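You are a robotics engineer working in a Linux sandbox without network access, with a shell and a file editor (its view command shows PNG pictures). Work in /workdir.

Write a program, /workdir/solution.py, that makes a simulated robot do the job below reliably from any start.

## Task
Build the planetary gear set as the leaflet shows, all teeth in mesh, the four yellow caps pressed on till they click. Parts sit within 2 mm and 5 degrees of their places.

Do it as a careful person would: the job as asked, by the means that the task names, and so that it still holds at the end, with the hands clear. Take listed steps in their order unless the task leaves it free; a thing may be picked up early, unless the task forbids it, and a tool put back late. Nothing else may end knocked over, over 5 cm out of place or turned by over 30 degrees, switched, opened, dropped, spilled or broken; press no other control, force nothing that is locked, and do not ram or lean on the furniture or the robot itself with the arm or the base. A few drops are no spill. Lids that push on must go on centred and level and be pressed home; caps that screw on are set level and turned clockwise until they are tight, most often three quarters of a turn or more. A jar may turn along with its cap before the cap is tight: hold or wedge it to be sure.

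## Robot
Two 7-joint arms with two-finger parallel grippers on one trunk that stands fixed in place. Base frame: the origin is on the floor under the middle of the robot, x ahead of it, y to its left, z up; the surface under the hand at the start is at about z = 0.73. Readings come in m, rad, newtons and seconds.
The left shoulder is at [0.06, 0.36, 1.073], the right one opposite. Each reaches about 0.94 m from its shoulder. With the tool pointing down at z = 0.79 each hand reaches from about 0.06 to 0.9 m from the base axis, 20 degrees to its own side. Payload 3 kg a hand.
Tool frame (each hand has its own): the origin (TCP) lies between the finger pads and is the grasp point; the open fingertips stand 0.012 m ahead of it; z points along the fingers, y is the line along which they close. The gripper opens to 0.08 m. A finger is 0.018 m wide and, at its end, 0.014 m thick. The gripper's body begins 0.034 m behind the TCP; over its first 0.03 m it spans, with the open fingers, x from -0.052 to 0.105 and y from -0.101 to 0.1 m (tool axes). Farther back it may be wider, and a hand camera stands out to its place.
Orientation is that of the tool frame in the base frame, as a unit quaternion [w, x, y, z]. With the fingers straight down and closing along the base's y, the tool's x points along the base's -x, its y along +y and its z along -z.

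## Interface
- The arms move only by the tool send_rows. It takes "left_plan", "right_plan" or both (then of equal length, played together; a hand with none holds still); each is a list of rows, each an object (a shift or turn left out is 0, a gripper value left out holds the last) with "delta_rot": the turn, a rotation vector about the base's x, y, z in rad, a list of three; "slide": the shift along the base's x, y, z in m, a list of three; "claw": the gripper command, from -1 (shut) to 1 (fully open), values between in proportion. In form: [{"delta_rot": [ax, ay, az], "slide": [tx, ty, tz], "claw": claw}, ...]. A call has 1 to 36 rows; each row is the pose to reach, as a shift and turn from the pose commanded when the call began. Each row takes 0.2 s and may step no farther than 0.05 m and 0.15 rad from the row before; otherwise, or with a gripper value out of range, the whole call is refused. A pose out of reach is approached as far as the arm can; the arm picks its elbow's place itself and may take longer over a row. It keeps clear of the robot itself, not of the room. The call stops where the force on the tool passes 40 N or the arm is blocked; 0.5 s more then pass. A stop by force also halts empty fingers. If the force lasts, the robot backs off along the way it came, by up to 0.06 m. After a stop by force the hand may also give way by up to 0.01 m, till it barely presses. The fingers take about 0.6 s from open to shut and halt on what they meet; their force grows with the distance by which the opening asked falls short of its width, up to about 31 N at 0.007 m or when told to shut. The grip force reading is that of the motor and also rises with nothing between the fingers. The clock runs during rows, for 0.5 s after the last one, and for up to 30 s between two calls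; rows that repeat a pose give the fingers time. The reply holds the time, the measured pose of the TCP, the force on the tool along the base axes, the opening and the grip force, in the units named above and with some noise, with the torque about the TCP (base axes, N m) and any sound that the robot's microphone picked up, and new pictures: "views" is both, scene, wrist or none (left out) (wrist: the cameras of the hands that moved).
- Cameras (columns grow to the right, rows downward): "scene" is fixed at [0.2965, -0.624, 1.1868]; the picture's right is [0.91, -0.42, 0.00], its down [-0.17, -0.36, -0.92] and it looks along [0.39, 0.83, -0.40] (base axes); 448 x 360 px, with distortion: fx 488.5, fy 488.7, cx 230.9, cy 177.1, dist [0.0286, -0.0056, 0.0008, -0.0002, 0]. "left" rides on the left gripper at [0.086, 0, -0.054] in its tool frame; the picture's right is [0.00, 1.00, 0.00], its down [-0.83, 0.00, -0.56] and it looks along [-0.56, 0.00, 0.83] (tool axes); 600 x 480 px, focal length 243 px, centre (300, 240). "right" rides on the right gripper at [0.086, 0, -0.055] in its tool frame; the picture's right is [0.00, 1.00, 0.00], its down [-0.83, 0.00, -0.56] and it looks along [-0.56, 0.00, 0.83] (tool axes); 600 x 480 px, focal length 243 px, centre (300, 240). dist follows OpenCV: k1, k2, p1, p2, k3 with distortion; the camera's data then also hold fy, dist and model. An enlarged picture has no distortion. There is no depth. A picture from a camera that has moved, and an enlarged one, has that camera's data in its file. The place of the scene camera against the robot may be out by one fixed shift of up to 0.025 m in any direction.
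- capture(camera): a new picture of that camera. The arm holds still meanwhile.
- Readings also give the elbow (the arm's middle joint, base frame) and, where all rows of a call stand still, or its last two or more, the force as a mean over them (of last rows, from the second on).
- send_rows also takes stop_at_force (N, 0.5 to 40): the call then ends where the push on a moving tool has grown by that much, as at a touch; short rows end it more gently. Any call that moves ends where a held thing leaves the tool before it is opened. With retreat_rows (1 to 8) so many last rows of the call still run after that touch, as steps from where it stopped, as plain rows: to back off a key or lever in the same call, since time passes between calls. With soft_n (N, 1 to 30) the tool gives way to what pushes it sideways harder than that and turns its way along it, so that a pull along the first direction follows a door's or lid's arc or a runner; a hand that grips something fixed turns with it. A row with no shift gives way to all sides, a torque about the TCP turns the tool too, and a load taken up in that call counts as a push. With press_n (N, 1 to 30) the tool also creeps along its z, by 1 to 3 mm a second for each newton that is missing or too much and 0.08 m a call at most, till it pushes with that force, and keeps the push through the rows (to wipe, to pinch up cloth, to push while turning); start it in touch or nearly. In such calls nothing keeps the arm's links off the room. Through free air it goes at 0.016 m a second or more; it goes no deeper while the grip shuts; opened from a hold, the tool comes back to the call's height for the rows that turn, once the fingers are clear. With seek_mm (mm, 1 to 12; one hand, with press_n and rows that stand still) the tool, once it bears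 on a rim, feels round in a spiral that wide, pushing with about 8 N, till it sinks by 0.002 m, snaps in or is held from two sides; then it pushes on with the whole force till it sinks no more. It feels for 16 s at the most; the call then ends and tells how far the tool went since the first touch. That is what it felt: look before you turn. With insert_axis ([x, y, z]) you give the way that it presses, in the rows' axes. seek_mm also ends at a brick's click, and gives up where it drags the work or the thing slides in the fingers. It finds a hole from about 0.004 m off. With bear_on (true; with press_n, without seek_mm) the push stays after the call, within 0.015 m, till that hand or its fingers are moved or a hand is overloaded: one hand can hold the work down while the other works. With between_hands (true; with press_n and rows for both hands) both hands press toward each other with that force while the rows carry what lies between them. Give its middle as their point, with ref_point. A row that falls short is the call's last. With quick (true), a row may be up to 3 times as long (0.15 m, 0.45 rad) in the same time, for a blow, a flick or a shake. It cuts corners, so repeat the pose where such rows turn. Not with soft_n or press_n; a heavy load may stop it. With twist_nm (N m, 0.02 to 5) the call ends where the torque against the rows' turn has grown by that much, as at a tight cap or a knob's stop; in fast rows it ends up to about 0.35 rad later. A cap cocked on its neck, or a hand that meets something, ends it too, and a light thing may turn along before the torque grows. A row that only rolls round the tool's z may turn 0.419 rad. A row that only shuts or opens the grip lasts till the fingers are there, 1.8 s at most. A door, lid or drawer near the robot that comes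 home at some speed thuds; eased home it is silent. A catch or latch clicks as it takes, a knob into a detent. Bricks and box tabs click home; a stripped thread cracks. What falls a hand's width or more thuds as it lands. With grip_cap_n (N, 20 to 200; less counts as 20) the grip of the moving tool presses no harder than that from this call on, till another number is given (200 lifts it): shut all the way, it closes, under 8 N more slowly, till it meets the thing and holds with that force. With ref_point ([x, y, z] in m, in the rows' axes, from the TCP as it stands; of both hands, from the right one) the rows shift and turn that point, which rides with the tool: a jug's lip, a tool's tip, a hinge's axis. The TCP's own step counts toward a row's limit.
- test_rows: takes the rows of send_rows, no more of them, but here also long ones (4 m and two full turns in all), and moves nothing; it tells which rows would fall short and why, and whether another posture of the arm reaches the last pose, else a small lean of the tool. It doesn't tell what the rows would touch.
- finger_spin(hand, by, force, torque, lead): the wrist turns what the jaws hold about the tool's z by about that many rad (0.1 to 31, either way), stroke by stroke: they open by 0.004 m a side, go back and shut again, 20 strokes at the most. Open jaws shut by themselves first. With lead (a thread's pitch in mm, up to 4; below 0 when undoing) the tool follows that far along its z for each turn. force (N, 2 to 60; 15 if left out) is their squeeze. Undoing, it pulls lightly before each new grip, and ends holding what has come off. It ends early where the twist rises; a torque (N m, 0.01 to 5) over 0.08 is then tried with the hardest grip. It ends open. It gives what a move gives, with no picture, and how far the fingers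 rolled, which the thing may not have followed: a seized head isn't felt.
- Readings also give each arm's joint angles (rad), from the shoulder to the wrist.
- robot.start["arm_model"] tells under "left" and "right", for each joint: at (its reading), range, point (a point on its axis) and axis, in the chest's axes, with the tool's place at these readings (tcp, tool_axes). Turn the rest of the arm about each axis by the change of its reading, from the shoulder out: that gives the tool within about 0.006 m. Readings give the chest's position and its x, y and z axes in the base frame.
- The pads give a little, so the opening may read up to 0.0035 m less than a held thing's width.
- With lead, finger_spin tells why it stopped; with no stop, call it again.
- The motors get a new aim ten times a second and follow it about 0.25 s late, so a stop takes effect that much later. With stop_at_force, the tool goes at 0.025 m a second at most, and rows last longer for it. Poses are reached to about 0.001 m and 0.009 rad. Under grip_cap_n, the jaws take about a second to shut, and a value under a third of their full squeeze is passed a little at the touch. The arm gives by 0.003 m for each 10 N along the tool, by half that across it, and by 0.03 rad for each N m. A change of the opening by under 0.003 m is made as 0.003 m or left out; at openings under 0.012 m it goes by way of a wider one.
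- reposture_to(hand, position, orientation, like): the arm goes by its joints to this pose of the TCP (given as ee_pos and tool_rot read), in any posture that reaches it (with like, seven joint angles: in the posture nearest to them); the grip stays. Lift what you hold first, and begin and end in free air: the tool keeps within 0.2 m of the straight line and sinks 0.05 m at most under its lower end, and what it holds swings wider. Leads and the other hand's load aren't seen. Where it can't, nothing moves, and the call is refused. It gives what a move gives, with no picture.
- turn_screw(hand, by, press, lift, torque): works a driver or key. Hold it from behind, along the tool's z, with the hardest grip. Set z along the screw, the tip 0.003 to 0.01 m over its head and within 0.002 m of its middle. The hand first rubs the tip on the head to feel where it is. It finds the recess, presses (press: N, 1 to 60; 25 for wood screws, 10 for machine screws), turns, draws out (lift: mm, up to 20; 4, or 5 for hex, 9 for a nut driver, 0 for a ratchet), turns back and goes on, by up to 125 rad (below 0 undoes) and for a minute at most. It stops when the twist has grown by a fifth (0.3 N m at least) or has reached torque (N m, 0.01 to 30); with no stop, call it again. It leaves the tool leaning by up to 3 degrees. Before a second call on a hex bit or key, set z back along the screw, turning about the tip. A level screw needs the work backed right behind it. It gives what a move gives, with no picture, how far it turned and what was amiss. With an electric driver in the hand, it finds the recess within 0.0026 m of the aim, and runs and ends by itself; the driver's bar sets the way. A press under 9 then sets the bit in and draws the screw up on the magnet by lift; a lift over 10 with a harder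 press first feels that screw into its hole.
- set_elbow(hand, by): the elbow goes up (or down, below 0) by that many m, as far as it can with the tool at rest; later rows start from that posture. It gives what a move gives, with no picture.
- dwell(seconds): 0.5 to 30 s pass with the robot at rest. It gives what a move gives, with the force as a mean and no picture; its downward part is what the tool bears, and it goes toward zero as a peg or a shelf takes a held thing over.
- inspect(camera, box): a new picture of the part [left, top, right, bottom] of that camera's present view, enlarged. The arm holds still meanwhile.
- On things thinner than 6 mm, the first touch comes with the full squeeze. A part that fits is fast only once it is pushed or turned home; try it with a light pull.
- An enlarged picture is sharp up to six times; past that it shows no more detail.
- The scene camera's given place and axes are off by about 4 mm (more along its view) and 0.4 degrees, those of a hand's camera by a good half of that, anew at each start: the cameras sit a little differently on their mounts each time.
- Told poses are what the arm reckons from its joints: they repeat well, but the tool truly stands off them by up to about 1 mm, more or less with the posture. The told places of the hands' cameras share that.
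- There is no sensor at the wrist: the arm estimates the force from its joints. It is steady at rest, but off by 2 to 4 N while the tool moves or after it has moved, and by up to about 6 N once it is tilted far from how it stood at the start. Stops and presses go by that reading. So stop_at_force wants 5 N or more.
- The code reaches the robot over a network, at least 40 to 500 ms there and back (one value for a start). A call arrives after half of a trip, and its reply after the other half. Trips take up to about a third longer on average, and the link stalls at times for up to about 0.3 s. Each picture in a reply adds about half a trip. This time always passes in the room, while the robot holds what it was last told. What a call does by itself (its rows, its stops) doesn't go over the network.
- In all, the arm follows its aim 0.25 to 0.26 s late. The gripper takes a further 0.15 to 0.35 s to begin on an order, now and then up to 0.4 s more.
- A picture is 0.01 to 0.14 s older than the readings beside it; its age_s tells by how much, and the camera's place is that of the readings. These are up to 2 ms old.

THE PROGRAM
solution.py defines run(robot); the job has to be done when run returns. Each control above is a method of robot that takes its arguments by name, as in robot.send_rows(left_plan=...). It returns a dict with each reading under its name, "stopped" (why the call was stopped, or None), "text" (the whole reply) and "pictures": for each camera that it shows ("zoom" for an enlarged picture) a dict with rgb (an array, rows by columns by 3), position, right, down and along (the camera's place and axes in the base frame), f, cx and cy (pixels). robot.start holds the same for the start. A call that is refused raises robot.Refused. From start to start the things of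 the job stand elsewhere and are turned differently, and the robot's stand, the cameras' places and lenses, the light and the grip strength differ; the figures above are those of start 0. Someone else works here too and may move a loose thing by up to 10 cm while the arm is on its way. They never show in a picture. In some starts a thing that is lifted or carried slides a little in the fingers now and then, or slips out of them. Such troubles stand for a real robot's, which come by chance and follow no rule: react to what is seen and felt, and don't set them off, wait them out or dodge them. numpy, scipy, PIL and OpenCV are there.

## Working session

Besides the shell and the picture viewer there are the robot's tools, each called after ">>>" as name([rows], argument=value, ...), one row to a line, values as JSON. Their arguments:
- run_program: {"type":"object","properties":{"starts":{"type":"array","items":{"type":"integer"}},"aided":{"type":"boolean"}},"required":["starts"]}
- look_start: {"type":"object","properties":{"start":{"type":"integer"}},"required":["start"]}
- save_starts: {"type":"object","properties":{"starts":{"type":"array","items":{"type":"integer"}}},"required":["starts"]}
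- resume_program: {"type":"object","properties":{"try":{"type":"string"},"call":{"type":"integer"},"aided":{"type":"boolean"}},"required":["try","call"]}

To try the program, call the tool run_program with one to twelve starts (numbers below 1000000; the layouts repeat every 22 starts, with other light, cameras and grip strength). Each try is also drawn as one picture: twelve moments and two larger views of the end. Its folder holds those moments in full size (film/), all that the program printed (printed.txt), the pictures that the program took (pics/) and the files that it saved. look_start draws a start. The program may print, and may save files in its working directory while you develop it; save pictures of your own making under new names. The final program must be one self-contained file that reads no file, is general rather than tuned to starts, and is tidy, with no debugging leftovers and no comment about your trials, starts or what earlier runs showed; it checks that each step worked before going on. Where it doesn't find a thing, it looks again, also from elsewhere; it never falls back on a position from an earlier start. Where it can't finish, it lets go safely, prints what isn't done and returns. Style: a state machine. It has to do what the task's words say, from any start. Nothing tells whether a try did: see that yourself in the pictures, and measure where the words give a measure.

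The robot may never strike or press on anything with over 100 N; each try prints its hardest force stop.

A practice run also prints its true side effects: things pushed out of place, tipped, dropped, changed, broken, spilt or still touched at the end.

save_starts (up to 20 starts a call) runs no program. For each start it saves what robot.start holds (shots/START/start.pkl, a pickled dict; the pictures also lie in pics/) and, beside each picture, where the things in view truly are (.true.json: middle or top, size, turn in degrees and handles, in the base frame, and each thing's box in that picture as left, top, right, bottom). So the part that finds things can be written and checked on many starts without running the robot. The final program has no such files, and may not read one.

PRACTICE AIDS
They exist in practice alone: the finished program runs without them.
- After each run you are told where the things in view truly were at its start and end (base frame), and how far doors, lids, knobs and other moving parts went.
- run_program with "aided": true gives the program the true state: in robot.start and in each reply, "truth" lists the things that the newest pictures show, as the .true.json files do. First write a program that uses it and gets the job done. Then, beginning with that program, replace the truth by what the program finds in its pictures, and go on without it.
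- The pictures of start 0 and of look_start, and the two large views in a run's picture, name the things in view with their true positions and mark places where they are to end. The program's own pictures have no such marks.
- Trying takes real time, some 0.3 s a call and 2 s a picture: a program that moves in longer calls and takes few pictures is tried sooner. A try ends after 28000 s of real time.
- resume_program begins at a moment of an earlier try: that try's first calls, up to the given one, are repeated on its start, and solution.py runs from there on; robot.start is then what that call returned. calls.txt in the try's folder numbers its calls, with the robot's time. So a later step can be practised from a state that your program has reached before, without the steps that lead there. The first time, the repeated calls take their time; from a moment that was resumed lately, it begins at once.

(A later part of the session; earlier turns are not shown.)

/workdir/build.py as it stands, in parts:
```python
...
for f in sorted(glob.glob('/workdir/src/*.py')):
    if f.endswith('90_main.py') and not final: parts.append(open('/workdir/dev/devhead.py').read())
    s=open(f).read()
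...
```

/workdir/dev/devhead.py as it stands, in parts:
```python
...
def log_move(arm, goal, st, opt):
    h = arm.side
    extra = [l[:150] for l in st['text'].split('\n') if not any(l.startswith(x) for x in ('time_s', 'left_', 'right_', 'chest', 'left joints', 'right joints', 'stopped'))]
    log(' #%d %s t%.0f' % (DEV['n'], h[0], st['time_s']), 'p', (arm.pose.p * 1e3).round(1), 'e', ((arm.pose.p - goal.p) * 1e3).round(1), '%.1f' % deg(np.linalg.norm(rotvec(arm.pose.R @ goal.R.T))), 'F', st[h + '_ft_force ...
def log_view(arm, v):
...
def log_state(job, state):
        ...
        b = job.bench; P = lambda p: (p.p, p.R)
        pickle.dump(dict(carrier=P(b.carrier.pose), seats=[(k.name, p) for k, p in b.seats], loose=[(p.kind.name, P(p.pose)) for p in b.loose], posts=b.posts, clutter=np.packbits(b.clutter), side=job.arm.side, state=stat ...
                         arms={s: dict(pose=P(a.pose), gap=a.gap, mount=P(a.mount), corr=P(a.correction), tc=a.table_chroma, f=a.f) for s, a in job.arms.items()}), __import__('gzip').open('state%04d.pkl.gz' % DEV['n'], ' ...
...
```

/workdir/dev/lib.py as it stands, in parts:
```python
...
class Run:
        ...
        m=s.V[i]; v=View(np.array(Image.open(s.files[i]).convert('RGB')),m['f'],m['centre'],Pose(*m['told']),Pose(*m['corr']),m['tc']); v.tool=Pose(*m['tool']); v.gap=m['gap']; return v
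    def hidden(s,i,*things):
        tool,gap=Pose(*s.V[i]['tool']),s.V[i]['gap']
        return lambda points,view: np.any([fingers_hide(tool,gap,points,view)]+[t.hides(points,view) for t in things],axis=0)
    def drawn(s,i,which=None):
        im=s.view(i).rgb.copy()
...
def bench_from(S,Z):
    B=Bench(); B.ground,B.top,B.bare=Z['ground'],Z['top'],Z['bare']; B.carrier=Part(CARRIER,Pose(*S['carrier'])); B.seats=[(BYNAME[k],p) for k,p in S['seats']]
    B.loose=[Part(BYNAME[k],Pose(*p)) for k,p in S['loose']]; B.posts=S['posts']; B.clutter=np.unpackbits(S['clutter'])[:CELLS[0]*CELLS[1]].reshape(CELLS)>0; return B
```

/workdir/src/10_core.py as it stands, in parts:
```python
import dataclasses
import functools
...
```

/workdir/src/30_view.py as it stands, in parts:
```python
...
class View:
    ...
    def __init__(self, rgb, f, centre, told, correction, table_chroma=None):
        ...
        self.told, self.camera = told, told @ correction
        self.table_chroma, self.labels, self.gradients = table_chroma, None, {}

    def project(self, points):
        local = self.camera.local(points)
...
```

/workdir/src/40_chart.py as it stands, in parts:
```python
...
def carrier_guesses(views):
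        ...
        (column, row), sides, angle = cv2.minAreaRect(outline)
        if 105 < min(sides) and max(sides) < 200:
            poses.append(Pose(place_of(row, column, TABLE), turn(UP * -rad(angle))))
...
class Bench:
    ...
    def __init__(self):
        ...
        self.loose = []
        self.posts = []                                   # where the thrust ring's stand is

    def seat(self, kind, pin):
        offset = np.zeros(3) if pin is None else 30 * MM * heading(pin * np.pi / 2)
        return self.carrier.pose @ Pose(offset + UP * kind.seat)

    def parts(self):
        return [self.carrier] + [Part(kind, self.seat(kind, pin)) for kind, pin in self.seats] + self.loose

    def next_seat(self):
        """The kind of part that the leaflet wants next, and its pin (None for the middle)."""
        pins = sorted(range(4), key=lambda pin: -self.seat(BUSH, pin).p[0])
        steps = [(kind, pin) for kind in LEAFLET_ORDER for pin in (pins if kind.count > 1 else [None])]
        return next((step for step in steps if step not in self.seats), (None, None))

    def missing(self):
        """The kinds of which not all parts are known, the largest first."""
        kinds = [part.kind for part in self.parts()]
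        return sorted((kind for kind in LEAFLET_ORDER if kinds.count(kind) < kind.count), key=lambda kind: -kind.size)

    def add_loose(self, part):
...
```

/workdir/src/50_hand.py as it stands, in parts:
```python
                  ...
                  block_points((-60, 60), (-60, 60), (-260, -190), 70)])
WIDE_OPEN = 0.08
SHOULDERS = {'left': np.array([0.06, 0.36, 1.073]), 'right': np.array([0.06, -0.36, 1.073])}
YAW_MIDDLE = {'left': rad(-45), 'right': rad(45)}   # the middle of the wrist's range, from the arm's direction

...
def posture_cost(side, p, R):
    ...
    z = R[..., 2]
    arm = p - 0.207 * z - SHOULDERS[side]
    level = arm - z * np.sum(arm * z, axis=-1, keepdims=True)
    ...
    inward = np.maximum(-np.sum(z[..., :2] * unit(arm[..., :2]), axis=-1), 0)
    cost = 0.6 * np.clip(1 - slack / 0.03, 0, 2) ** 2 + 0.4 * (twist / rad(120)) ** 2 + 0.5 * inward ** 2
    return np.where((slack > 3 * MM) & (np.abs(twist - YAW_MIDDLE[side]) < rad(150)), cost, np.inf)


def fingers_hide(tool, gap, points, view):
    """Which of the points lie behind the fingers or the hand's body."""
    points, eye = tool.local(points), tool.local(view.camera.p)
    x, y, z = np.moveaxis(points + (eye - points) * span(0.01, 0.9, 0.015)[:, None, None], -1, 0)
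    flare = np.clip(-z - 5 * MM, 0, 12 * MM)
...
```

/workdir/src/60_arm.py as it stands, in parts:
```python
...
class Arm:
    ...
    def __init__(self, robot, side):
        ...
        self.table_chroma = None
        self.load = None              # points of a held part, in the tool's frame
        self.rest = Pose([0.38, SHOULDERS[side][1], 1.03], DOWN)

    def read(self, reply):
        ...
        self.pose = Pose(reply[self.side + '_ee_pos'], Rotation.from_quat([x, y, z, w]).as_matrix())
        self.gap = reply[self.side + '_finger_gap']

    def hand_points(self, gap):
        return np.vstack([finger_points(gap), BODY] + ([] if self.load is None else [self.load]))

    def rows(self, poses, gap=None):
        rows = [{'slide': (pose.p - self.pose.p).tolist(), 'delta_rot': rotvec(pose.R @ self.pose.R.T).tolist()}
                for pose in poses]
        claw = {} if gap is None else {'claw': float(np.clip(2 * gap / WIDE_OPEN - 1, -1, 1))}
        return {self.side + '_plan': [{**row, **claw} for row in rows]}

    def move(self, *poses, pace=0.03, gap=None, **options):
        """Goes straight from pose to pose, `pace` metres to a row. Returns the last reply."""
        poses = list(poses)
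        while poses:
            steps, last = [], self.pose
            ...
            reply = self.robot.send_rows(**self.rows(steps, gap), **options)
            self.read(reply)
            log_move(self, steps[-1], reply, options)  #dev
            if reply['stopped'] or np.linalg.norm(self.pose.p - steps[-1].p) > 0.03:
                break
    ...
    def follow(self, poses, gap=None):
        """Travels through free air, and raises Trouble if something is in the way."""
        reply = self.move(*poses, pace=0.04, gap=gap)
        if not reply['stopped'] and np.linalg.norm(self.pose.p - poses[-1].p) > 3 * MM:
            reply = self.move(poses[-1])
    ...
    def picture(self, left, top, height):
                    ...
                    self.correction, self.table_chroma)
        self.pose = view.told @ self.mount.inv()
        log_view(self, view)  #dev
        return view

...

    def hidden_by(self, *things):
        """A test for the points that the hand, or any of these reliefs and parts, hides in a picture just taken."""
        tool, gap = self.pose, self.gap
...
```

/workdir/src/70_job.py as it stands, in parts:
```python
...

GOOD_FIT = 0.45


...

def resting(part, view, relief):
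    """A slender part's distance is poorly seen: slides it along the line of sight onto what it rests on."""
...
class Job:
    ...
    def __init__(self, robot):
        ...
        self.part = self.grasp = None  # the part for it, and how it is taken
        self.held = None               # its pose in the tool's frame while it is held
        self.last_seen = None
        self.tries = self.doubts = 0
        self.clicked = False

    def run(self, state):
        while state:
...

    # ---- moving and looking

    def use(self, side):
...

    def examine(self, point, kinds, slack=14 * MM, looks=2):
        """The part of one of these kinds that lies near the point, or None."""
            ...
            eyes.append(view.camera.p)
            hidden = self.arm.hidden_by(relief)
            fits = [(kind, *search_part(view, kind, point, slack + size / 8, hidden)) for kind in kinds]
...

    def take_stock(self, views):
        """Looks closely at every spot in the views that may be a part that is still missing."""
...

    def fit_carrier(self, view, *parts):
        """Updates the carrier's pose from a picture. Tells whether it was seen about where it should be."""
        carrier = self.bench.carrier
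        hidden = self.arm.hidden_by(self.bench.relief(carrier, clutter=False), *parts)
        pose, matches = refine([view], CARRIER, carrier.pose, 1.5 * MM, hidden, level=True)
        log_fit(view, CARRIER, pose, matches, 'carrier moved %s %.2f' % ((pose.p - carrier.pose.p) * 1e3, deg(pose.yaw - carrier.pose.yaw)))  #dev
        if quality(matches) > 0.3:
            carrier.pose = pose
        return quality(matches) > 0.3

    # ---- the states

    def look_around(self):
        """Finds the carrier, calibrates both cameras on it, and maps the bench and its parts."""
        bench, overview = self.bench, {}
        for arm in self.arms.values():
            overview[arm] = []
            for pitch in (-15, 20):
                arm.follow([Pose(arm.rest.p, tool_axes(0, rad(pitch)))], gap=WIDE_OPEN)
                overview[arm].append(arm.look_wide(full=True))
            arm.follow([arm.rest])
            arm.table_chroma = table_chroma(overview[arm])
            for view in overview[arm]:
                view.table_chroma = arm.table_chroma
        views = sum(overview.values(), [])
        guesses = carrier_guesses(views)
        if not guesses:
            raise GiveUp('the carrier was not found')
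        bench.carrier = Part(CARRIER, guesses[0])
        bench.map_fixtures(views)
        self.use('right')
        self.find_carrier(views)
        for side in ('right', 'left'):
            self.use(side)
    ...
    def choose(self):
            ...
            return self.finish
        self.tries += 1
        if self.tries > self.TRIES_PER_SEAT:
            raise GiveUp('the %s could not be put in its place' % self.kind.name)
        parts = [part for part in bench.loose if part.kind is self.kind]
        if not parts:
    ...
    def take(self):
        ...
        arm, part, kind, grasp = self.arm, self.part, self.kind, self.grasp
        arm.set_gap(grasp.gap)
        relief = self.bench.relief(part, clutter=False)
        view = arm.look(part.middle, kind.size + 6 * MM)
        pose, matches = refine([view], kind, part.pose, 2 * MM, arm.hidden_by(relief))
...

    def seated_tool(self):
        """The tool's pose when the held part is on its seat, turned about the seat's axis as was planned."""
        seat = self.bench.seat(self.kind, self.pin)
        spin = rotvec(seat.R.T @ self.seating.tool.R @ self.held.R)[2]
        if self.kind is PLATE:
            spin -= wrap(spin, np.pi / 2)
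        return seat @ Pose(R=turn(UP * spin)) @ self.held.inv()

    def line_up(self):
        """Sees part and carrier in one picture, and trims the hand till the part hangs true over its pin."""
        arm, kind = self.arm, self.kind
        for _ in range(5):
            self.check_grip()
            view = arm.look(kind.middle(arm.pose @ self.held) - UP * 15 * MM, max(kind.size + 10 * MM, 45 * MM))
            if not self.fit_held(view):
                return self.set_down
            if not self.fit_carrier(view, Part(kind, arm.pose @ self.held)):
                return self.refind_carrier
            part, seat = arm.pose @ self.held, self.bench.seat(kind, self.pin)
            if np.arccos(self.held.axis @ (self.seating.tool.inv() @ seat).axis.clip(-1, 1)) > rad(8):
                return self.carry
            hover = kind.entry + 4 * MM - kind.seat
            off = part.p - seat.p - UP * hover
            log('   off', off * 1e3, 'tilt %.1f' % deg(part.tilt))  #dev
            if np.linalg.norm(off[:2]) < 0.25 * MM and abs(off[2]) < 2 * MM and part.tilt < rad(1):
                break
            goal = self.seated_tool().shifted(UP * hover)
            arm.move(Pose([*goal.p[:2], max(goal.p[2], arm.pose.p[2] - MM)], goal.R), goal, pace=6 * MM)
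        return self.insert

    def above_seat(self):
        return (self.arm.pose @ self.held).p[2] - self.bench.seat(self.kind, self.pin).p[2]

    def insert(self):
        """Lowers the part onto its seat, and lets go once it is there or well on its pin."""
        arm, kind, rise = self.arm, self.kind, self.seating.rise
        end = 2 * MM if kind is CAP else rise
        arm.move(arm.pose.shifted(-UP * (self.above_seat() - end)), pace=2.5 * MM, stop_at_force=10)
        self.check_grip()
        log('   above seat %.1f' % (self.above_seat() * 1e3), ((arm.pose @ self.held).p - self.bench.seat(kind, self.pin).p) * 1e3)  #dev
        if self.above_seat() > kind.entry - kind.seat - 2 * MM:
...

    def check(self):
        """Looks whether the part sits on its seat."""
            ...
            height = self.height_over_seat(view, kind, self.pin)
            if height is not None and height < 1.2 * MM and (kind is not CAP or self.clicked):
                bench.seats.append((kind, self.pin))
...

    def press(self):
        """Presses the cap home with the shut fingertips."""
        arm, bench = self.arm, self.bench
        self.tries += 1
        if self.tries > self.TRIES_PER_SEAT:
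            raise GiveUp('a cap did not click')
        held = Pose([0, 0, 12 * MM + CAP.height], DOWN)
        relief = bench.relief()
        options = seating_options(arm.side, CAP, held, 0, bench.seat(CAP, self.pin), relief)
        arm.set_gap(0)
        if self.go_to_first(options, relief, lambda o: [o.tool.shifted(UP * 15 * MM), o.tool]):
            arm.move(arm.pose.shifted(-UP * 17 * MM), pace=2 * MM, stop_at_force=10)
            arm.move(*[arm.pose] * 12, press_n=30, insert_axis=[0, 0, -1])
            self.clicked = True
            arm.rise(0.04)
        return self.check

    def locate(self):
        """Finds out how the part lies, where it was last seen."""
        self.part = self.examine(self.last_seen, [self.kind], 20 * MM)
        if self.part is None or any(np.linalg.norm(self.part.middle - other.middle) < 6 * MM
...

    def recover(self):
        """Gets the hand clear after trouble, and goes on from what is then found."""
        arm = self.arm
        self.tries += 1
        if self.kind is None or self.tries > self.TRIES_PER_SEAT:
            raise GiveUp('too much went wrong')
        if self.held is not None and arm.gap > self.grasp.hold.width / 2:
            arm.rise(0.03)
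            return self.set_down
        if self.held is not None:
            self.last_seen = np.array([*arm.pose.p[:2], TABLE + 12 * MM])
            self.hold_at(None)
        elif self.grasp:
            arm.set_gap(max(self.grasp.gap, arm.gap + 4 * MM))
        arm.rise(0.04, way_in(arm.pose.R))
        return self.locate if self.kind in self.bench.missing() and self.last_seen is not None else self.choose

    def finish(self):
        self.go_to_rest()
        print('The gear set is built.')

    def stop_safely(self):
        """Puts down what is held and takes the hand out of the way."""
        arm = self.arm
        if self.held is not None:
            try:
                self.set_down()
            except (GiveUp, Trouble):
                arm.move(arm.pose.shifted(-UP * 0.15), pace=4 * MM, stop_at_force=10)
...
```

View /tmp/a.png

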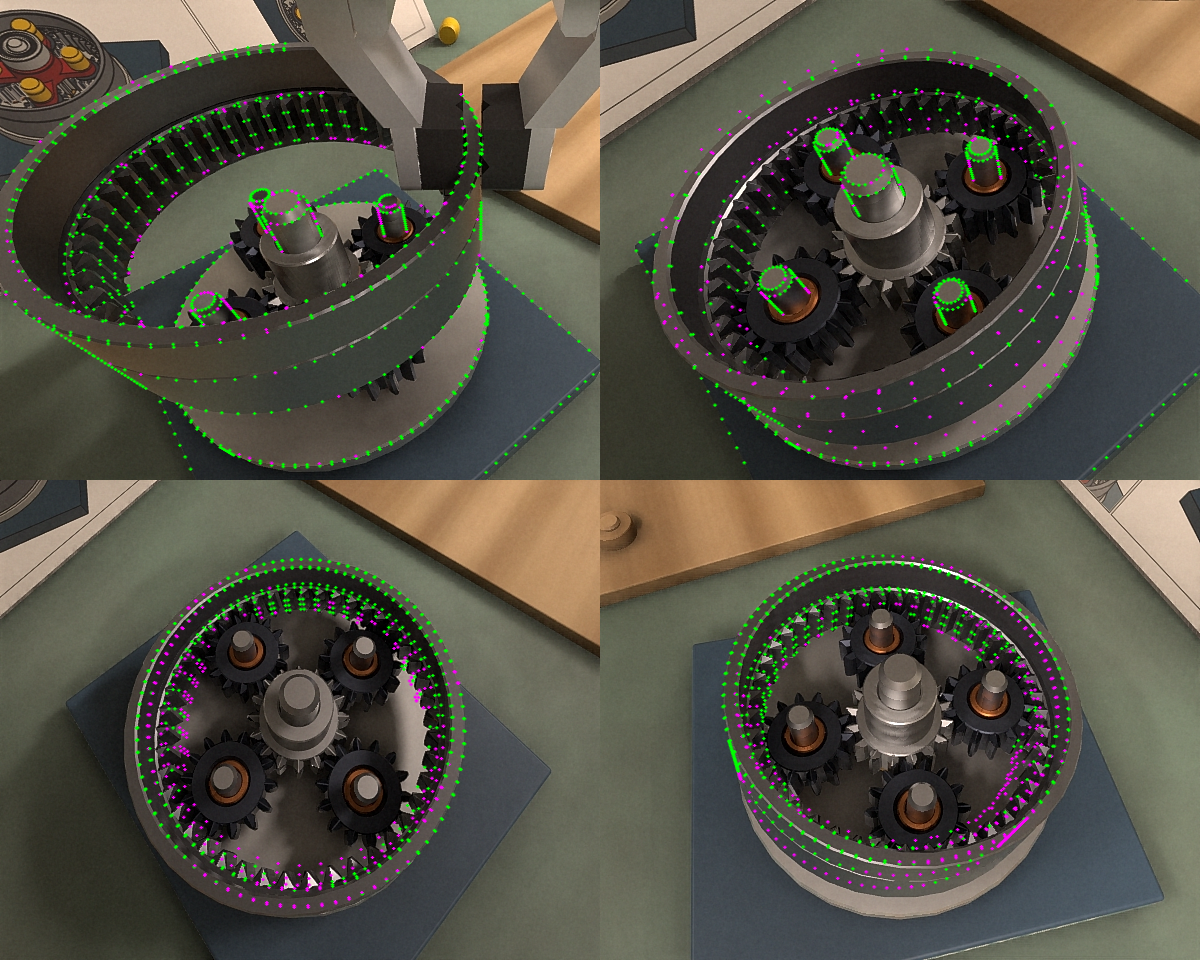

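```bash
cd /workdir && grep -n 'ring gear q\|== check\|above seat' runs/008_start16/log.txt | sed -n '30,75p' | cut -c1-120 | tail -32; cat > dev/t7.py <<'E'
from lib import *
def phases(R,i,call,ring=None):
    B=R.bench(call); v=R.view(i); B.carrier.pose=R.fit(i,'carrier')
    things=[B.relief(B.carrier,clutter=False)]+([Part(RING,R.fit(i,'ring'))] if ring else [])
    hid=R.hidden(i,*things); out=[]
    for k,pin in B.seats:
        if k in (SUN,PLANET):
            s=B.seat(k,pin); s=Pose(s.p,B.carrier.pose.R); ms=np.arange(24)*2*np.pi/24
            spin=(lambda m:m/16) if k is SUN else (lambda m:pin*np.pi/2-(np.pi+m)/14)
            e=np.array([evidence([Matches(v,k.shape,s@Pose(R=turn(UP*spin(m))),0.3*MM*v.scale(s.p),hid)]) for m in ms])
            out.append('%s%s %.0f (%.0f)'%(k.name[0],'' if pin is None else pin,deg(ms[e.argmax()]),e.max()-np.median(e)))
    if ring:
        r=R.fit(i,'ring'); out.append('ring %.0f'%(deg(-44*wrap(r.yaw-B.carrier.pose.yaw))%360))
    print(i,out)
R=Run('008_start16')
for i in (133,134,135,141,142,143,144,150,151,152,153,154,155):
    try: phases(R,i,R.V[i]['call'],True)
    except Exception as e: print(i,e)
R=Run('008_start4')
for i in (108,109,110,117,118,132,133,134): phases(R,i,R.V[i]['call'])
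for i in (150,151,152,153,154): phases(R,i,R.V[i]['call'],True)
E
python3 dev/t7.py
```

```text
639:   v139 ring gear q 0.55 n 574 at [610.9  12.4 809.2] tilt 2.9 held moved [-0.62  0.56 -0.28] 0.9
643:   v140 ring gear q 0.57 n 559 at [608.   10.6 831.3] tilt 0.2 held moved [-0.04  0.27 -0.18] 0.3
647:   v141 ring gear q 0.56 n 560 at [609.8  12.  811.7] tilt 0.4 held moved [ 0.09 -0.1  -0.22] 0.1
651:   v142 ring gear q 0.58 n 564 at [609.7  11.3 810.8] tilt 0.8 held moved [-0.24  0.27 -0.54] 0.8
655:   v143 ring gear q 0.62 n 548 at [610.   11.  812.1] tilt 0.5 held moved [-0.12  0.14 -0.22] 0.3
659:   v144 ring gear q 0.62 n 549 at [609.2  11.5 812. ] tilt 0.2 held moved [-0.   -0.02 -0.02] 0.0
665:   above seat 4.9 [1.49 1.47 4.91]
667:   above seat 4.3
670:== check ring gear None call 490 t 622.9 rt 955
672:   v145 ring gear q 0.35 n 388 at [610.8  11.4 784.7] tilt 2.8 seat off [ 0.9  -0.68  7.27] height 8.44
675:   v146 ring gear q 0.35 n 307 at [610.9  11.5 782.2] tilt 2.1 seat off [ 0.22 -0.48  5.45] height 4.82
679:   v147 ring gear q 0.63 n 722 at [611.2  12.1 783.6] tilt 7.8 examine hover -0.0
685:   v148 ring gear q 0.66 n 637 at [611.5  12.  783.7] tilt 8.1 pregrasp shift [ 0.28 -0.15  0.09]
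690:   v149 ring gear q 0.62 n 572 at [610.7  11.9 813.1] tilt 8.0 held moved [-1.84  1.42 -2.96] 3.6
694:   v150 ring gear q 0.61 n 556 at [609.3  11.9 828.6] tilt 0.4 held moved [-0.14  0.25 -0.15] 0.4
698:   v151 ring gear q 0.62 n 556 at [610.7  11.5 812.2] tilt 0.3 held moved [-0.08  0.01 -0.1 ] 0.1
702:   v152 ring gear q 0.63 n 556 at [610.1  11.4 811.9] tilt 0.3 held moved [-0.02  0.02 -0.01] 0.0
707:   above seat 0.1 [-1.43 -0.24  0.09]
710:== check ring gear None call 516 t 655.5 rt 1014
712:   v153 ring gear q 0.64 n 364 at [609.3  10.8 776.9] tilt 0.1 seat off [-0.71 -0.4  -0.24] height -1.33
751:   above seat 0.1 [0.25 0.24 0.13]
754:== check carrier plate None call 542 t 687.3 rt 1061
795:   above seat 1.1 [-0.04 -0.47  1.13]
799:== check cap 3 call 569 t 720.2 rt 1120
839:   above seat 2.0 [-0.91  0.05  1.98]
843:== check cap 0 call 595 t 748.0 rt 1178
883:   above seat 1.6 [-0.69  0.07  1.6 ]
887:== check cap 2 call 621 t 775.1 rt 1236
928:   above seat 2.2 [-0.53  0.19  2.25]
932:== check cap 1 call 648 t 805.8 rt 1298
973:   above seat 0.1 [-0.09  0.54  0.05]
976:== check pilot bearing None call 674 t 836.8 rt 1353
133 ['s 180 (1)', 'p3 60 (9)', 'p0 150 (5)', 'p2 135 (5)', 'p1 0 (13)', 'ring 264']
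134 ['s 15 (6)', 'p3 45 (9)', 'p0 45 (3)', 'p2 120 (7)', 'p1 0 (9)', 'ring 281']
135 ['s 75 (13)', 'p3 90 (5)', 'p0 135 (8)', 'p2 165 (16)', 'p1 30 (4)', 'ring 279']
141 ['s 60 (3)', 'p3 30 (3)', 'p0 105 (6)', 'p2 150 (3)', 'p1 0 (0)', 'ring 305']
142 ['s 75 (4)', 'p3 255 (2)', 'p0 120 (5)', 'p2 135 (6)', 'p1 0 (0)', 'ring 295']
143 ['s 75 (2)', 'p3 30 (4)', 'p0 105 (5)', 'p2 150 (5)', 'p1 0 (0)', 'ring 325']
144 ['s 105 (5)', 'p3 285 (3)', 'p0 105 (6)', 'p2 150 (5)', 'p1 0 (0)', 'ring 325']
150 ['s 0 (2)', 'p3 0 (13)', 'p0 300 (5)', 'p2 75 (1)', 'p1 285 (2)', 'ring 258']
151 ['s 345 (4)', 'p3 345 (6)', 'p0 300 (6)', 'p2 75 (3)', 'p1 0 (0)', 'ring 254']
152 ['s 0 (4)', 'p3 0 (8)', 'p0 315 (7)', 'p2 60 (4)', 'p1 0 (0)', 'ring 277']
153 ['s 330 (17)', 'p3 315 (10)', 'p0 255 (18)', 'p2 0 (14)', 'p1 270 (10)', 'ring 283']
154 list index out of range
155 list index out of range
108 ['s 285 (4)', 'p0 330 (5)']
109 ['s 225 (4)', 'p0 345 (2)']
110 ['s 90 (21)', 'p0 135 (16)', 'p1 135 (21)']
117 ['s 135 (3)', 'p0 105 (7)', 'p1 165 (2)']
118 ['s 150 (17)', 'p0 105 (8)', 'p1 105 (5)', 'p3 150 (21)']
132 ['s 180 (6)', 'p0 120 (3)', 'p1 105 (12)', 'p3 120 (9)']
133 ['s 180 (6)', 'p0 105 (3)', 'p1 105 (11)', 'p3 120 (9)']
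134 ['s 0 (15)', 'p0 60 (1)', 'p1 0 (13)', 'p3 15 (22)', 'p2 315 (23)']
150 ['s 225 (1)', 'p0 30 (9)', 'p1 60 (1)', 'p3 60 (6)', 'p2 330 (11)', 'ring 160']
151 ['s 195 (3)', 'p0 15 (8)', 'p1 330 (4)', 'p3 60 (6)', 'p2 315 (11)', 'ring 158']
152 ['s 345 (3)', 'p0 345 (8)', 'p1 330 (4)', 'p3 60 (6)', 'p2 315 (10)', 'ring 158']
153 ['s 60 (2)', 'p0 0 (9)', 'p1 330 (3)', 'p3 60 (6)', 'p2 315 (11)', 'ring 133']
154 ['s 30 (2)', 'p0 15 (8)', 'p1 330 (3)', 'p3 60 (5)', 'p2 315 (11)', 'ring 155']
```

```bash
cd /workdir && python3 - <<'E'
import re
def sub(f,a,b,n=1):
    s=open('src/'+f).read(); assert s.count(a)>=1,(f,a); open('src/'+f,'w').write(s.replace(a,b) if n==0 else s.replace(a,b,n))
# bench: tooth phase
sub('40_chart.py','''        self.posts = []                                   # where the thrust ring's stand is

    def seat(self, kind, pin):
        offset = np.zeros(3) if pin is None else 30 * MM * heading(pin * np.pi / 2)
        return self.carrier.pose @ Pose(offset + UP * kind.seat)
''','''        self.posts = []                                   # where the thrust ring's stand is
        self.mesh = 0j                                    # its angle is the phase of the gears' teeth

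    def seat(self, kind, pin, phase=None):
        """The pose of a part that is in place; a gear is turned so that it meshes with the others."""
        phase = np.angle(self.mesh) if phase is None else phase
        angle = 0.0 if pin is None else pin * np.pi / 2
        spin = {SUN: phase / 16, PLANET: angle - (np.pi + phase) / 14, RING: -phase / 44}.get(kind, 0.0)
        return self.carrier.pose @ Pose((pin is not None) * 30 * MM * heading(angle) + UP * kind.seat, turn(UP * spin))

    def note_teeth(self, view, hidden):
        """Adds what a picture shows of the seated gears' teeth to what is known of their phase."""
        phases = np.arange(16) * np.pi / 8
        reach = max(1.5, 0.3 * MM * view.scale(self.carrier.middle))
        for kind, pin in self.seats:
            if kind in (SUN, PLANET):
                scores = [evidence([Matches(view, kind.shape, self.seat(kind, pin, phase), reach, hidden)])
                          for phase in phases]
                self.mesh += np.clip(max(scores) - np.median(scores) - 2, 0, 8) * np.exp(1j * phases[np.argmax(scores)])
''')
sub('40_chart.py','if 105 < min(sides) and max(sides) < 200:','if 60 < min(sides) and 110 < max(sides) < 220:')
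# hand: crossing cost
sub('50_hand.py','''    cost = 0.6 * np.clip(1 - slack / 0.03, 0, 2) ** 2 + 0.4 * (twist / rad(120)) ** 2 + 0.5 * inward ** 2
''','''    across = np.maximum(-p[..., 1] * np.sign(SHOULDERS[side][1]) - 0.05, 0)
    cost = (0.6 * np.clip(1 - slack / 0.03, 0, 2) ** 2 + 0.4 * (twist / rad(120)) ** 2 + 0.5 * inward ** 2
            + np.minimum((across / 0.12) ** 2, 1.5))
''')
sub('50_hand.py','arm = p - 0.207 * z - SHOULDERS[side]','arm = p - WRIST * z - SHOULDERS[side]')
sub('50_hand.py','WIDE_OPEN = 0.08\n','WIDE_OPEN = 0.08\nWRIST = 0.207   # how far the wrist is behind the TCP\n')
# arm: elbow
sub('60_arm.py','''        self.gap = reply[self.side + '_finger_gap']
''','''        self.gap = reply[self.side + '_finger_gap']
        self.elbow = np.array(reply[self.side + '_elbow'])

    def elbow_swing(self):
        """How far the elbow stands outward of the upright plane through shoulder and wrist."""
        shoulder = SHOULDERS[self.side]
        outward = unit(np.cross(UP, self.pose.p - WRIST * self.pose.axis - shoulder)) * np.sign(shoulder[1])
        return (self.elbow - shoulder) @ outward

    def mind_elbow(self):
        """Raises an elbow that has drifted sideways, where it could meet a wall or a shelf."""
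        if abs(self.elbow_swing()) > 0.07:
            self.read(self.robot.set_elbow(hand=self.side, by=0.1))
            log('   elbow raised, now %.0f' % (self.elbow_swing() * 1e3))  #dev
''')
sub('60_arm.py','''        reply = self.move(*poses, pace=0.04, gap=gap)
''','''        self.mind_elbow()
        reply = self.move(*poses, pace=0.04, gap=gap)
''')
s=open('dev/devhead.py').read()
s=s.replace("'gap %.1f' % (arm.gap * 1e3),","'gap %.1f' % (arm.gap * 1e3), 'el %.0f/%.0f j %s' % (arm.elbow_swing() * 1e3, arm.elbow[1] * 1e3, ','.join('%.1f' % x for x in st[h + '_joint angles'][:3])),")
s=s.replace("'chest', 'left joints'","'stops so far', 'chest', 'left joints'").replace("st['stopped'][:130]","st['stopped'][11:100]")
s=s.replace("posts=b.posts,","posts=b.posts, mesh=b.mesh,")
open('dev/devhead.py','w').write(s)
E
grep -n "def look_around" -A32 src/70_job.py | head -5
```

```text
228:    def look_around(self):
229-        """Finds the carrier, calibrates both cameras on it, and maps the bench and its parts."""
230-        bench, overview = self.bench, {}
231-        for arm in self.arms.values():
232-            overview[arm] = []
```

```bash
cd /workdir && python3 - <<'E'
import re
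def sub(f,a,b,n=1):
    s=open('src/'+f).read(); assert s.count(a)>=1,(f,a); open('src/'+f,'w').write(s.replace(a,b) if n==0 else s.replace(a,b,n))
# the hand belongs to the view
sub('30_view.py','''        self.table_chroma, self.labels, self.gradients = table_chroma, None, {}
''','''        self.table_chroma, self.labels, self.gradients = table_chroma, None, {}
        self.tool = self.gap = None   # the hand that carried the camera
''')
sub('50_hand.py','''def fingers_hide(tool, gap, points, view):
    """Which of the points lie behind the fingers or the hand's body."""
    points, eye = tool.local(points), tool.local(view.camera.p)
''','''def fingers_hide(points, view):
    """Which of the points lie behind the fingers or the hand's body."""
    points, eye, gap = view.tool.local(points), view.tool.local(view.camera.p), view.gap
''')
open('src/50_hand.py','a').write('''

def hidden_by(*things):
    """A test for the points that the hand, or any of these reliefs and parts, hides in a view."""
    return lambda points, view: np.any([fingers_hide(points, view)] + [thing.hides(points, view) for thing in things], 0)
''')
s=open('src/60_arm.py').read()
s=s[:s.index('\n    def hidden_by')]
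s=s.replace('''        self.pose = view.told @ self.mount.inv()
''','''        self.pose = view.told @ self.mount.inv()
        view.tool, view.gap = self.pose, self.gap
''')
s=s.replace('''        self.load = None              # points of a held part, in the tool's frame
''','''        self.load = None              # points of a held part, in the tool's frame
        self.clicked = False          # set when a move is heard to snap something home
''')
s=s.replace('''            self.read(reply)
            log_move''','''            self.read(reply)
            self.clicked |= 'snap' in reply['text']
            log_move''')
open('src/60_arm.py','w').write(s)
s=open('src/70_job.py').read()
s=s.replace('self.arm.hidden_by(','hidden_by(').replace('arm.hidden_by(','hidden_by(')
def between(a,b,new):
    global s
    i=s.index(a); j=s.index(b,i); s=s[:i]+new+s[j:]
s=s.replace('''        self.held = None               # its pose in the tool's frame while it is held
''','''        self.held = None               # its pose in the tool's frame while it is held
        self.seating = None            # how it is to be put on its seat
''').replace("        self.clicked = False\n\n    def run","\n    def run")
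between('    def examine(','    def take_stock','''    def examine(self, point, kinds, slack=14 * MM, heights=(0,)):
        """The part of one of these kinds that lies near the point, or None. A doubtful one is seen from two sides."""
        size, views, doubtful = max(kind.size for kind in kinds), [], None
        relief = self.bench.relief(clutter=False)
        hidden = hidden_by(relief)
        for _ in range(3):
            side = self.arm.side if views else None
            if not self.go_and_face(point, 0.15 + size / 2, side, avoid=[view.camera.p for view in views]):
                break
            view = self.arm.look(point, size + slack + 3 * MM)
            views.append(view)
            if doubtful:
                pose, matches = refine(views[-2:], doubtful.kind, doubtful.pose, 1.5 * MM, hidden)
                log_fit(view, doubtful.kind, pose, matches[1:], 'second look, first q %.2f' % quality(matches[:1]))  #dev
                if min(quality([m]) for m in matches) > FAIR_FIT and lies_on(Part(doubtful.kind, pose), relief):
                    return Part(doubtful.kind, pose)
            fits = [(kind, *search_part(view, kind, point + UP * height, slack + size / 8, hidden))
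                    for kind in kinds for height in heights]
            log('   examine', point * 1e3, [(k.name, round(quality(m), 2), round(evidence(m))) for k, _, m in fits])  #dev
            kind, pose, matches = max(fits, key=lambda fit: quality(fit[2]))
            part = resting(Part(kind, pose), view, relief)
            log_fit(view, kind, pose, matches, 'examine hover %.1f' % (relief.over(part.pose(kind.surface), -4 * MM).min() * 1e3))  #dev
            if quality(matches) > SURE_FIT and lies_on(part, relief):
                return part
            doubtful = part if quality(matches) > FAIR_FIT and lies_on(part, relief) else None
            if not doubtful and (quality(matches) < 0.33 or len(views) > 1):
                break
        return None

''')
s=s.replace("GOOD_FIT = 0.45\n","FAIR_FIT, GOOD_FIT, SURE_FIT = 0.4, 0.45, 0.6\n")
s=s.replace('''def resting(''','''def lies_on(part, relief):
    """Whether a part can be where it seems to be: not sunk into anything, nor far over it."""
    return -4 * MM < relief.over(part.pose(part.kind.surface), -4 * MM).min() < 35 * MM


def resting(''')
between('    def fit_carrier(','    # ---- the states','''    def fit_carrier(self, view, *parts):
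        """Updates the carrier's pose and its gears' phase. Tells whether it was seen about where it should be."""
        carrier = self.bench.carrier
        hidden = hidden_by(self.bench.relief(carrier, clutter=False), *parts)
        pose, matches = refine([view], CARRIER, carrier.pose, 1.5 * MM, hidden, level=True)
        log_fit(view, CARRIER, pose, matches, 'carrier moved %s %.2f' % ((pose.p - carrier.pose.p) * 1e3, deg(pose.yaw - carrier.pose.yaw)))  #dev
        if quality(matches) < 0.3:
            return False
        carrier.pose = pose
        if self.kind in (PLANET, RING):
            self.bench.note_teeth(view, hidden)
            log('   mesh %.0f (%.0f)' % (deg(np.angle(self.bench.mesh)), abs(self.bench.mesh)))  #dev
        return True

    def overview(self):
        """Wide views of the table from high up, from more places if the carrier is not in the first ones."""
        views = {arm: [] for arm in self.arms.values()}
        for arm in views:
            arm.follow([arm.rest], gap=WIDE_OPEN)
        for stations in (((0.38, 0.36, -15), (0.55, 0.27, 15)), ((0.6, 0.1, 5), (0.5, 0.1, -5))):
            for arm, own in views.items():
                for x, y, pitch in stations:
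                    arm.follow([Pose([x, np.copysign(y, arm.rest.p[1]), arm.rest.p[2]], tool_axes(0, rad(pitch)))])
                    own.append(arm.look_wide(full=True))
                arm.follow([arm.rest])
                arm.table_chroma = table_chroma(own)
                for view in own:
                    view.table_chroma = arm.table_chroma
            if carrier_guesses(sum(views.values(), [])):
                return views
        raise GiveUp('the carrier was not found')

''')
between("        bench, overview = self.bench, {}\n","        bench.map_fixtures(views)\n",'''        bench, overview = self.bench, self.overview()
        views = sum(overview.values(), [])
        bench.carrier = Part(CARRIER, carrier_guesses(views)[0])
''')
s=s.replace('''        self.tries += 1
        if self.tries > self.TRIES_PER_SEAT:
            raise GiveUp('the %s could not be put in its place' % self.kind.name)
        parts =''','''        self.count_try()
        parts =''')
s=s.replace('''    # ---- moving and looking
''','''    def count_try(self):
        self.tries += 1
        if self.tries > self.TRIES_PER_SEAT:
            raise GiveUp('the %s could not be put in its place' % self.kind.name)

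    # ---- moving and looking
''')
s=s.replace('''        arm.set_gap(grasp.gap)
        relief = self.bench.relief(part, clutter=False)''','''        arm.set_gap(grasp.gap)
        arm.clicked = False
        relief = self.bench.relief(part, clutter=False)''')
between('    def seated_tool(','    def check(self)','''    def seated_tool(self):
        """The tool's pose when the held part is on its seat: as planned, but turned a little for teeth or holes."""
        seat = self.bench.seat(self.kind, self.pin)
        spin = rotvec(seat.R.T @ self.seating.tool.R @ self.held.R)[2]
        if self.kind.period:
            spin -= np.clip(wrap(spin, self.kind.period), -rad(7), rad(7))
        return seat @ Pose(R=turn(UP * spin)) @ self.held.inv()

    def hovering_tool(self):
        return self.seated_tool().shifted(UP * (self.kind.entry + 4 * MM - self.kind.seat))

    def above_seat(self):
        """How far the highest point of the held part's foot is over its seat."""
        part = self.arm.pose @ self.held
        return part.p[2] + np.sin(part.tilt) * self.kind.radius - self.bench.seat(self.kind, self.pin).p[2]

    def look_at_work(self):
        """A picture of the held part and of what lies under it."""
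        middle = self.kind.middle(self.arm.pose @ self.held)
        return self.arm.look(middle - UP * 15 * MM, max(self.kind.size + 10 * MM, 45 * MM))

    def line_up(self):
        """Sees part and carrier in one picture, and trims the hand till the part hangs true over its pin."""
        arm, kind = self.arm, self.kind
        for _ in range(4):
            self.check_grip()
            view = self.look_at_work()
            if not self.fit_held(view):
                return self.set_down
            if not self.fit_carrier(view, Part(kind, arm.pose @ self.held)):
                return self.refind_carrier
            goal = self.hovering_tool()
            if goal.axis @ self.seating.tool.axis < np.cos(rad(8)):
                self.count_try()
                return self.carry
            off, askew = arm.pose(self.held.p) - goal(self.held.p), np.linalg.norm(rotvec(goal.R @ arm.pose.R.T))
            log('   off', off * 1e3, 'askew %.1f' % deg(askew), 'phase %.0f' % (360 * wrap((goal @ self.held).yaw - self.bench.seat(kind, self.pin).yaw, kind.period or 1) / (kind.period or 1)))  #dev
            if np.linalg.norm(off[:2]) < 0.6 * MM and abs(off[2]) < 2 * MM and askew < rad(1.2):
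                break
            arm.move(Pose([*goal.p[:2], max(goal.p[2], arm.pose.p[2] - MM)], goal.R), goal, pace=6 * MM)
        return self.insert

    def insert(self):
        """Lowers the part onto its seat. It lets go once the part is there, or well on its pin to slide home."""
        arm, kind, rise = self.arm, self.kind, self.seating.rise
        seated, hovering = self.seated_tool(), self.hovering_tool()
        arm.move(seated.shifted(UP * (2 * MM if kind is CAP else rise)), pace=2.5 * MM, stop_at_force=10)
        self.bench.mesh /= 10
        self.check_grip()
        log('   above seat %.1f' % (self.above_seat() * 1e3), ((arm.pose @ self.held).p - self.bench.seat(kind, self.pin).p) * 1e3)  #dev
        if kind is PLANET and rise + 2 * MM < self.above_seat() < PLANET.height + 3 * MM:
            turns = [arm.pose.turned(UP * kind.period * share, seated(self.held.p)) for share in (0.25, -0.25, 0)]
            arm.move(*turns, pace=3 * MM, press_n=6, insert_axis=[0, 0, -1])
            log('   above seat %.1f' % (self.above_seat() * 1e3))  #dev
        if kind in (RING, PLATE):
            self.fit_held(self.look_at_work())
            log('   above seat %.1f' % (self.above_seat() * 1e3))  #dev
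        if self.above_seat() > (rise + 5 * MM if kind in (PLANET, RING, PLATE) else kind.entry - kind.seat - 2 * MM):
            arm.move(Pose([*arm.pose.p[:2], hovering.p[2]], arm.pose.R), pace=4 * MM)
            self.count_try()
            return self.line_up if self.tries % 4 else self.set_down
        if kind is CAP:
            arm.move(seated.shifted(-UP * 9 * MM), pace=MM, stop_at_force=26)
        self.let_go(self.seating.gap)
        arm.move(arm.pose.shifted(UP * 8 * MM), arm.pose.shifted(UP * (CARRIER.height + 25 * MM - kind.seat)), pace=8 * MM)
        return self.check

''')
s=s.replace("(kind is not CAP or self.clicked)","(kind is not CAP or arm.clicked)")
between('    def press(self)','    def locate(self)','''    def press(self):
        """Presses the cap home with the shut fingertips."""
        arm, bench = self.arm, self.bench
        self.count_try()
        held = Pose([0, 0, 12 * MM + CAP.height], DOWN)
        relief = bench.relief()
        options = seating_options(arm.side, CAP, held, 0, bench.seat(CAP, self.pin), relief)
        arm.set_gap(0)
        option = self.go_to_first(options, relief, lambda o: [o.tool.shifted(UP * 12 * MM), o.tool])
        if option:
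            reply = arm.move(option.tool.shifted(-UP * 12 * MM), pace=MM, stop_at_force=32)
            arm.clicked |= bool(reply['stopped']) and arm.pose.p[2] < option.tool.p[2] + MM
            arm.rise(0.04)
        return self.check

''')
s=s.replace("self.examine(self.last_seen, [self.kind], 20 * MM)","self.examine(self.last_seen, [self.kind], 20 * MM, (0, 8 * MM) if self.kind.size > 30 * MM else (0,))")
s=s.replace('''        self.tries += 1
        if self.tries > self.TRIES_PER_SEAT:
            raise GiveUp('the carrier cannot be made out')
''','''        self.count_try()
''')
between('    def recover(self)','    def finish(self)','''    def recover(self):
        """Gets the hand clear after trouble, and goes on from what is then found."""
        arm, kind = self.arm, self.kind
        if kind is None:
            self.tries += 1
            if self.tries > 3:
                raise GiveUp('the bench could not be looked over')
            arm.rise(0.03)
            self.go_to_rest()
            self.bench = Bench()
            return self.look_around
        self.count_try()
        if self.held is not None and arm.gap > self.grasp.hold.width / 2:
            arm.rise(0.03)
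            return self.set_down
        if self.held is not None:
            fallen = kind.middle(arm.pose @ self.held)
            self.last_seen = np.array([*fallen[:2], self.bench.ground[cell_of(fallen)] + kind.height / 2])
            self.hold_at(None)
            if np.linalg.norm((fallen - self.bench.seat(kind, self.pin).p)[:2]) < 6 * MM:
                arm.rise(0.04)
                return self.check
        elif self.grasp:
            arm.set_gap(max(self.grasp.gap, arm.gap + 4 * MM))
        arm.rise(0.04, way_in(arm.pose.R))
        return self.locate if kind in self.bench.missing() and self.last_seen is not None else self.choose

''')
between('    def stop_safely(self)','@@@@','') if False else None
i=s.index('    def stop_safely(self)')
s=s[:i]+'''    def stop_safely(self):
        """Puts down what is held and takes the hand out of the way."""
        arm = self.arm
        with contextlib.suppress(GiveUp, Trouble):
            if self.held is not None:
                self.set_down()
        if self.held is not None:
            arm.move(arm.pose.shifted(-UP * 0.15), pace=4 * MM, stop_at_force=10)
            self.let_go(arm.gap + 10 * MM)
        arm.rise(0.05)
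        with contextlib.suppress(Trouble):
            self.go_to_rest()
'''
open('src/70_job.py','w').write(s)
sub('10_core.py','import dataclasses','import contextlib\nimport dataclasses')
sub('40_chart.py',"        return [self.carrier] + [Part","        return [self.carrier] * bool(self.carrier) + [Part")
s=open('dev/lib.py').read()
i=s.index("    def hidden(s,i"); j=s.index("    def drawn(")
s=s[:i]+"    def hidden(s,i,*things): return hidden_by(*things)\n"+s[j:]
s=s.replace("B.posts=S['posts'];","B.posts=S['posts']; B.mesh=S.get('mesh',0j);")
open('dev/lib.py','w').write(s)
E
python3 build.py && python3 - <<'E'
import pickle,numpy as np
for n in range(20):
    S=pickle.load(open(f'/workdir/shots/{n}/start.pkl','rb')); print(n,np.round(S['left_ee_pos'],2),np.round(S['right_ee_pos'],2),end=' | ' if n%3<2 else '\n')
E
```

```text
0 [0.52 0.35 1.06] [ 0.52 -0.09  1.03] | 1 [0.54 0.22 1.07] [ 0.47 -0.22  1.04] | 2 [0.58 0.25 1.08] [ 0.56 -0.28  1.04]
3 [0.48 0.22 1.06] [ 0.53 -0.21  1.07] | 4 [0.55 0.26 1.  ] [ 0.49 -0.27  1.01] | 5 [0.6  0.2  1.01] [ 0.52 -0.36  1.05]
6 [0.51 0.19 1.02] [ 0.56 -0.19  1.  ] | 7 [0.52 0.21 1.05] [ 0.47 -0.23  1.02] | 8 [0.55 0.18 1.1 ] [ 0.59 -0.28  1.02]
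9 [0.53 0.17 1.02] [ 0.5  -0.25  1.05] | 10 [0.65 0.21 0.99] [ 0.46 -0.26  1.03] | 11 [0.54 0.27 1.04] [ 0.48 -0.24  1.  ]
12 [0.48 0.18 1.08] [ 0.56 -0.2   1.02] | 13 [0.6  0.12 1.08] [ 0.56 -0.33  1.08] | 14 [0.68 0.13 1.1 ] [ 0.57 -0.32  1.03]
15 [0.53 0.26 1.  ] [ 0.5  -0.19  1.01] | 16 [0.6  0.11 1.06] [ 0.51 -0.31  1.05] | 17 [0.55 0.24 1.01] [ 0.62 -0.33  1.04]
18 [0.47 0.3  1.08] [ 0.68 -0.14  1.03] | 19 [0.47 0.24 0.99] [ 0.6  -0.12  1.03] | 
```

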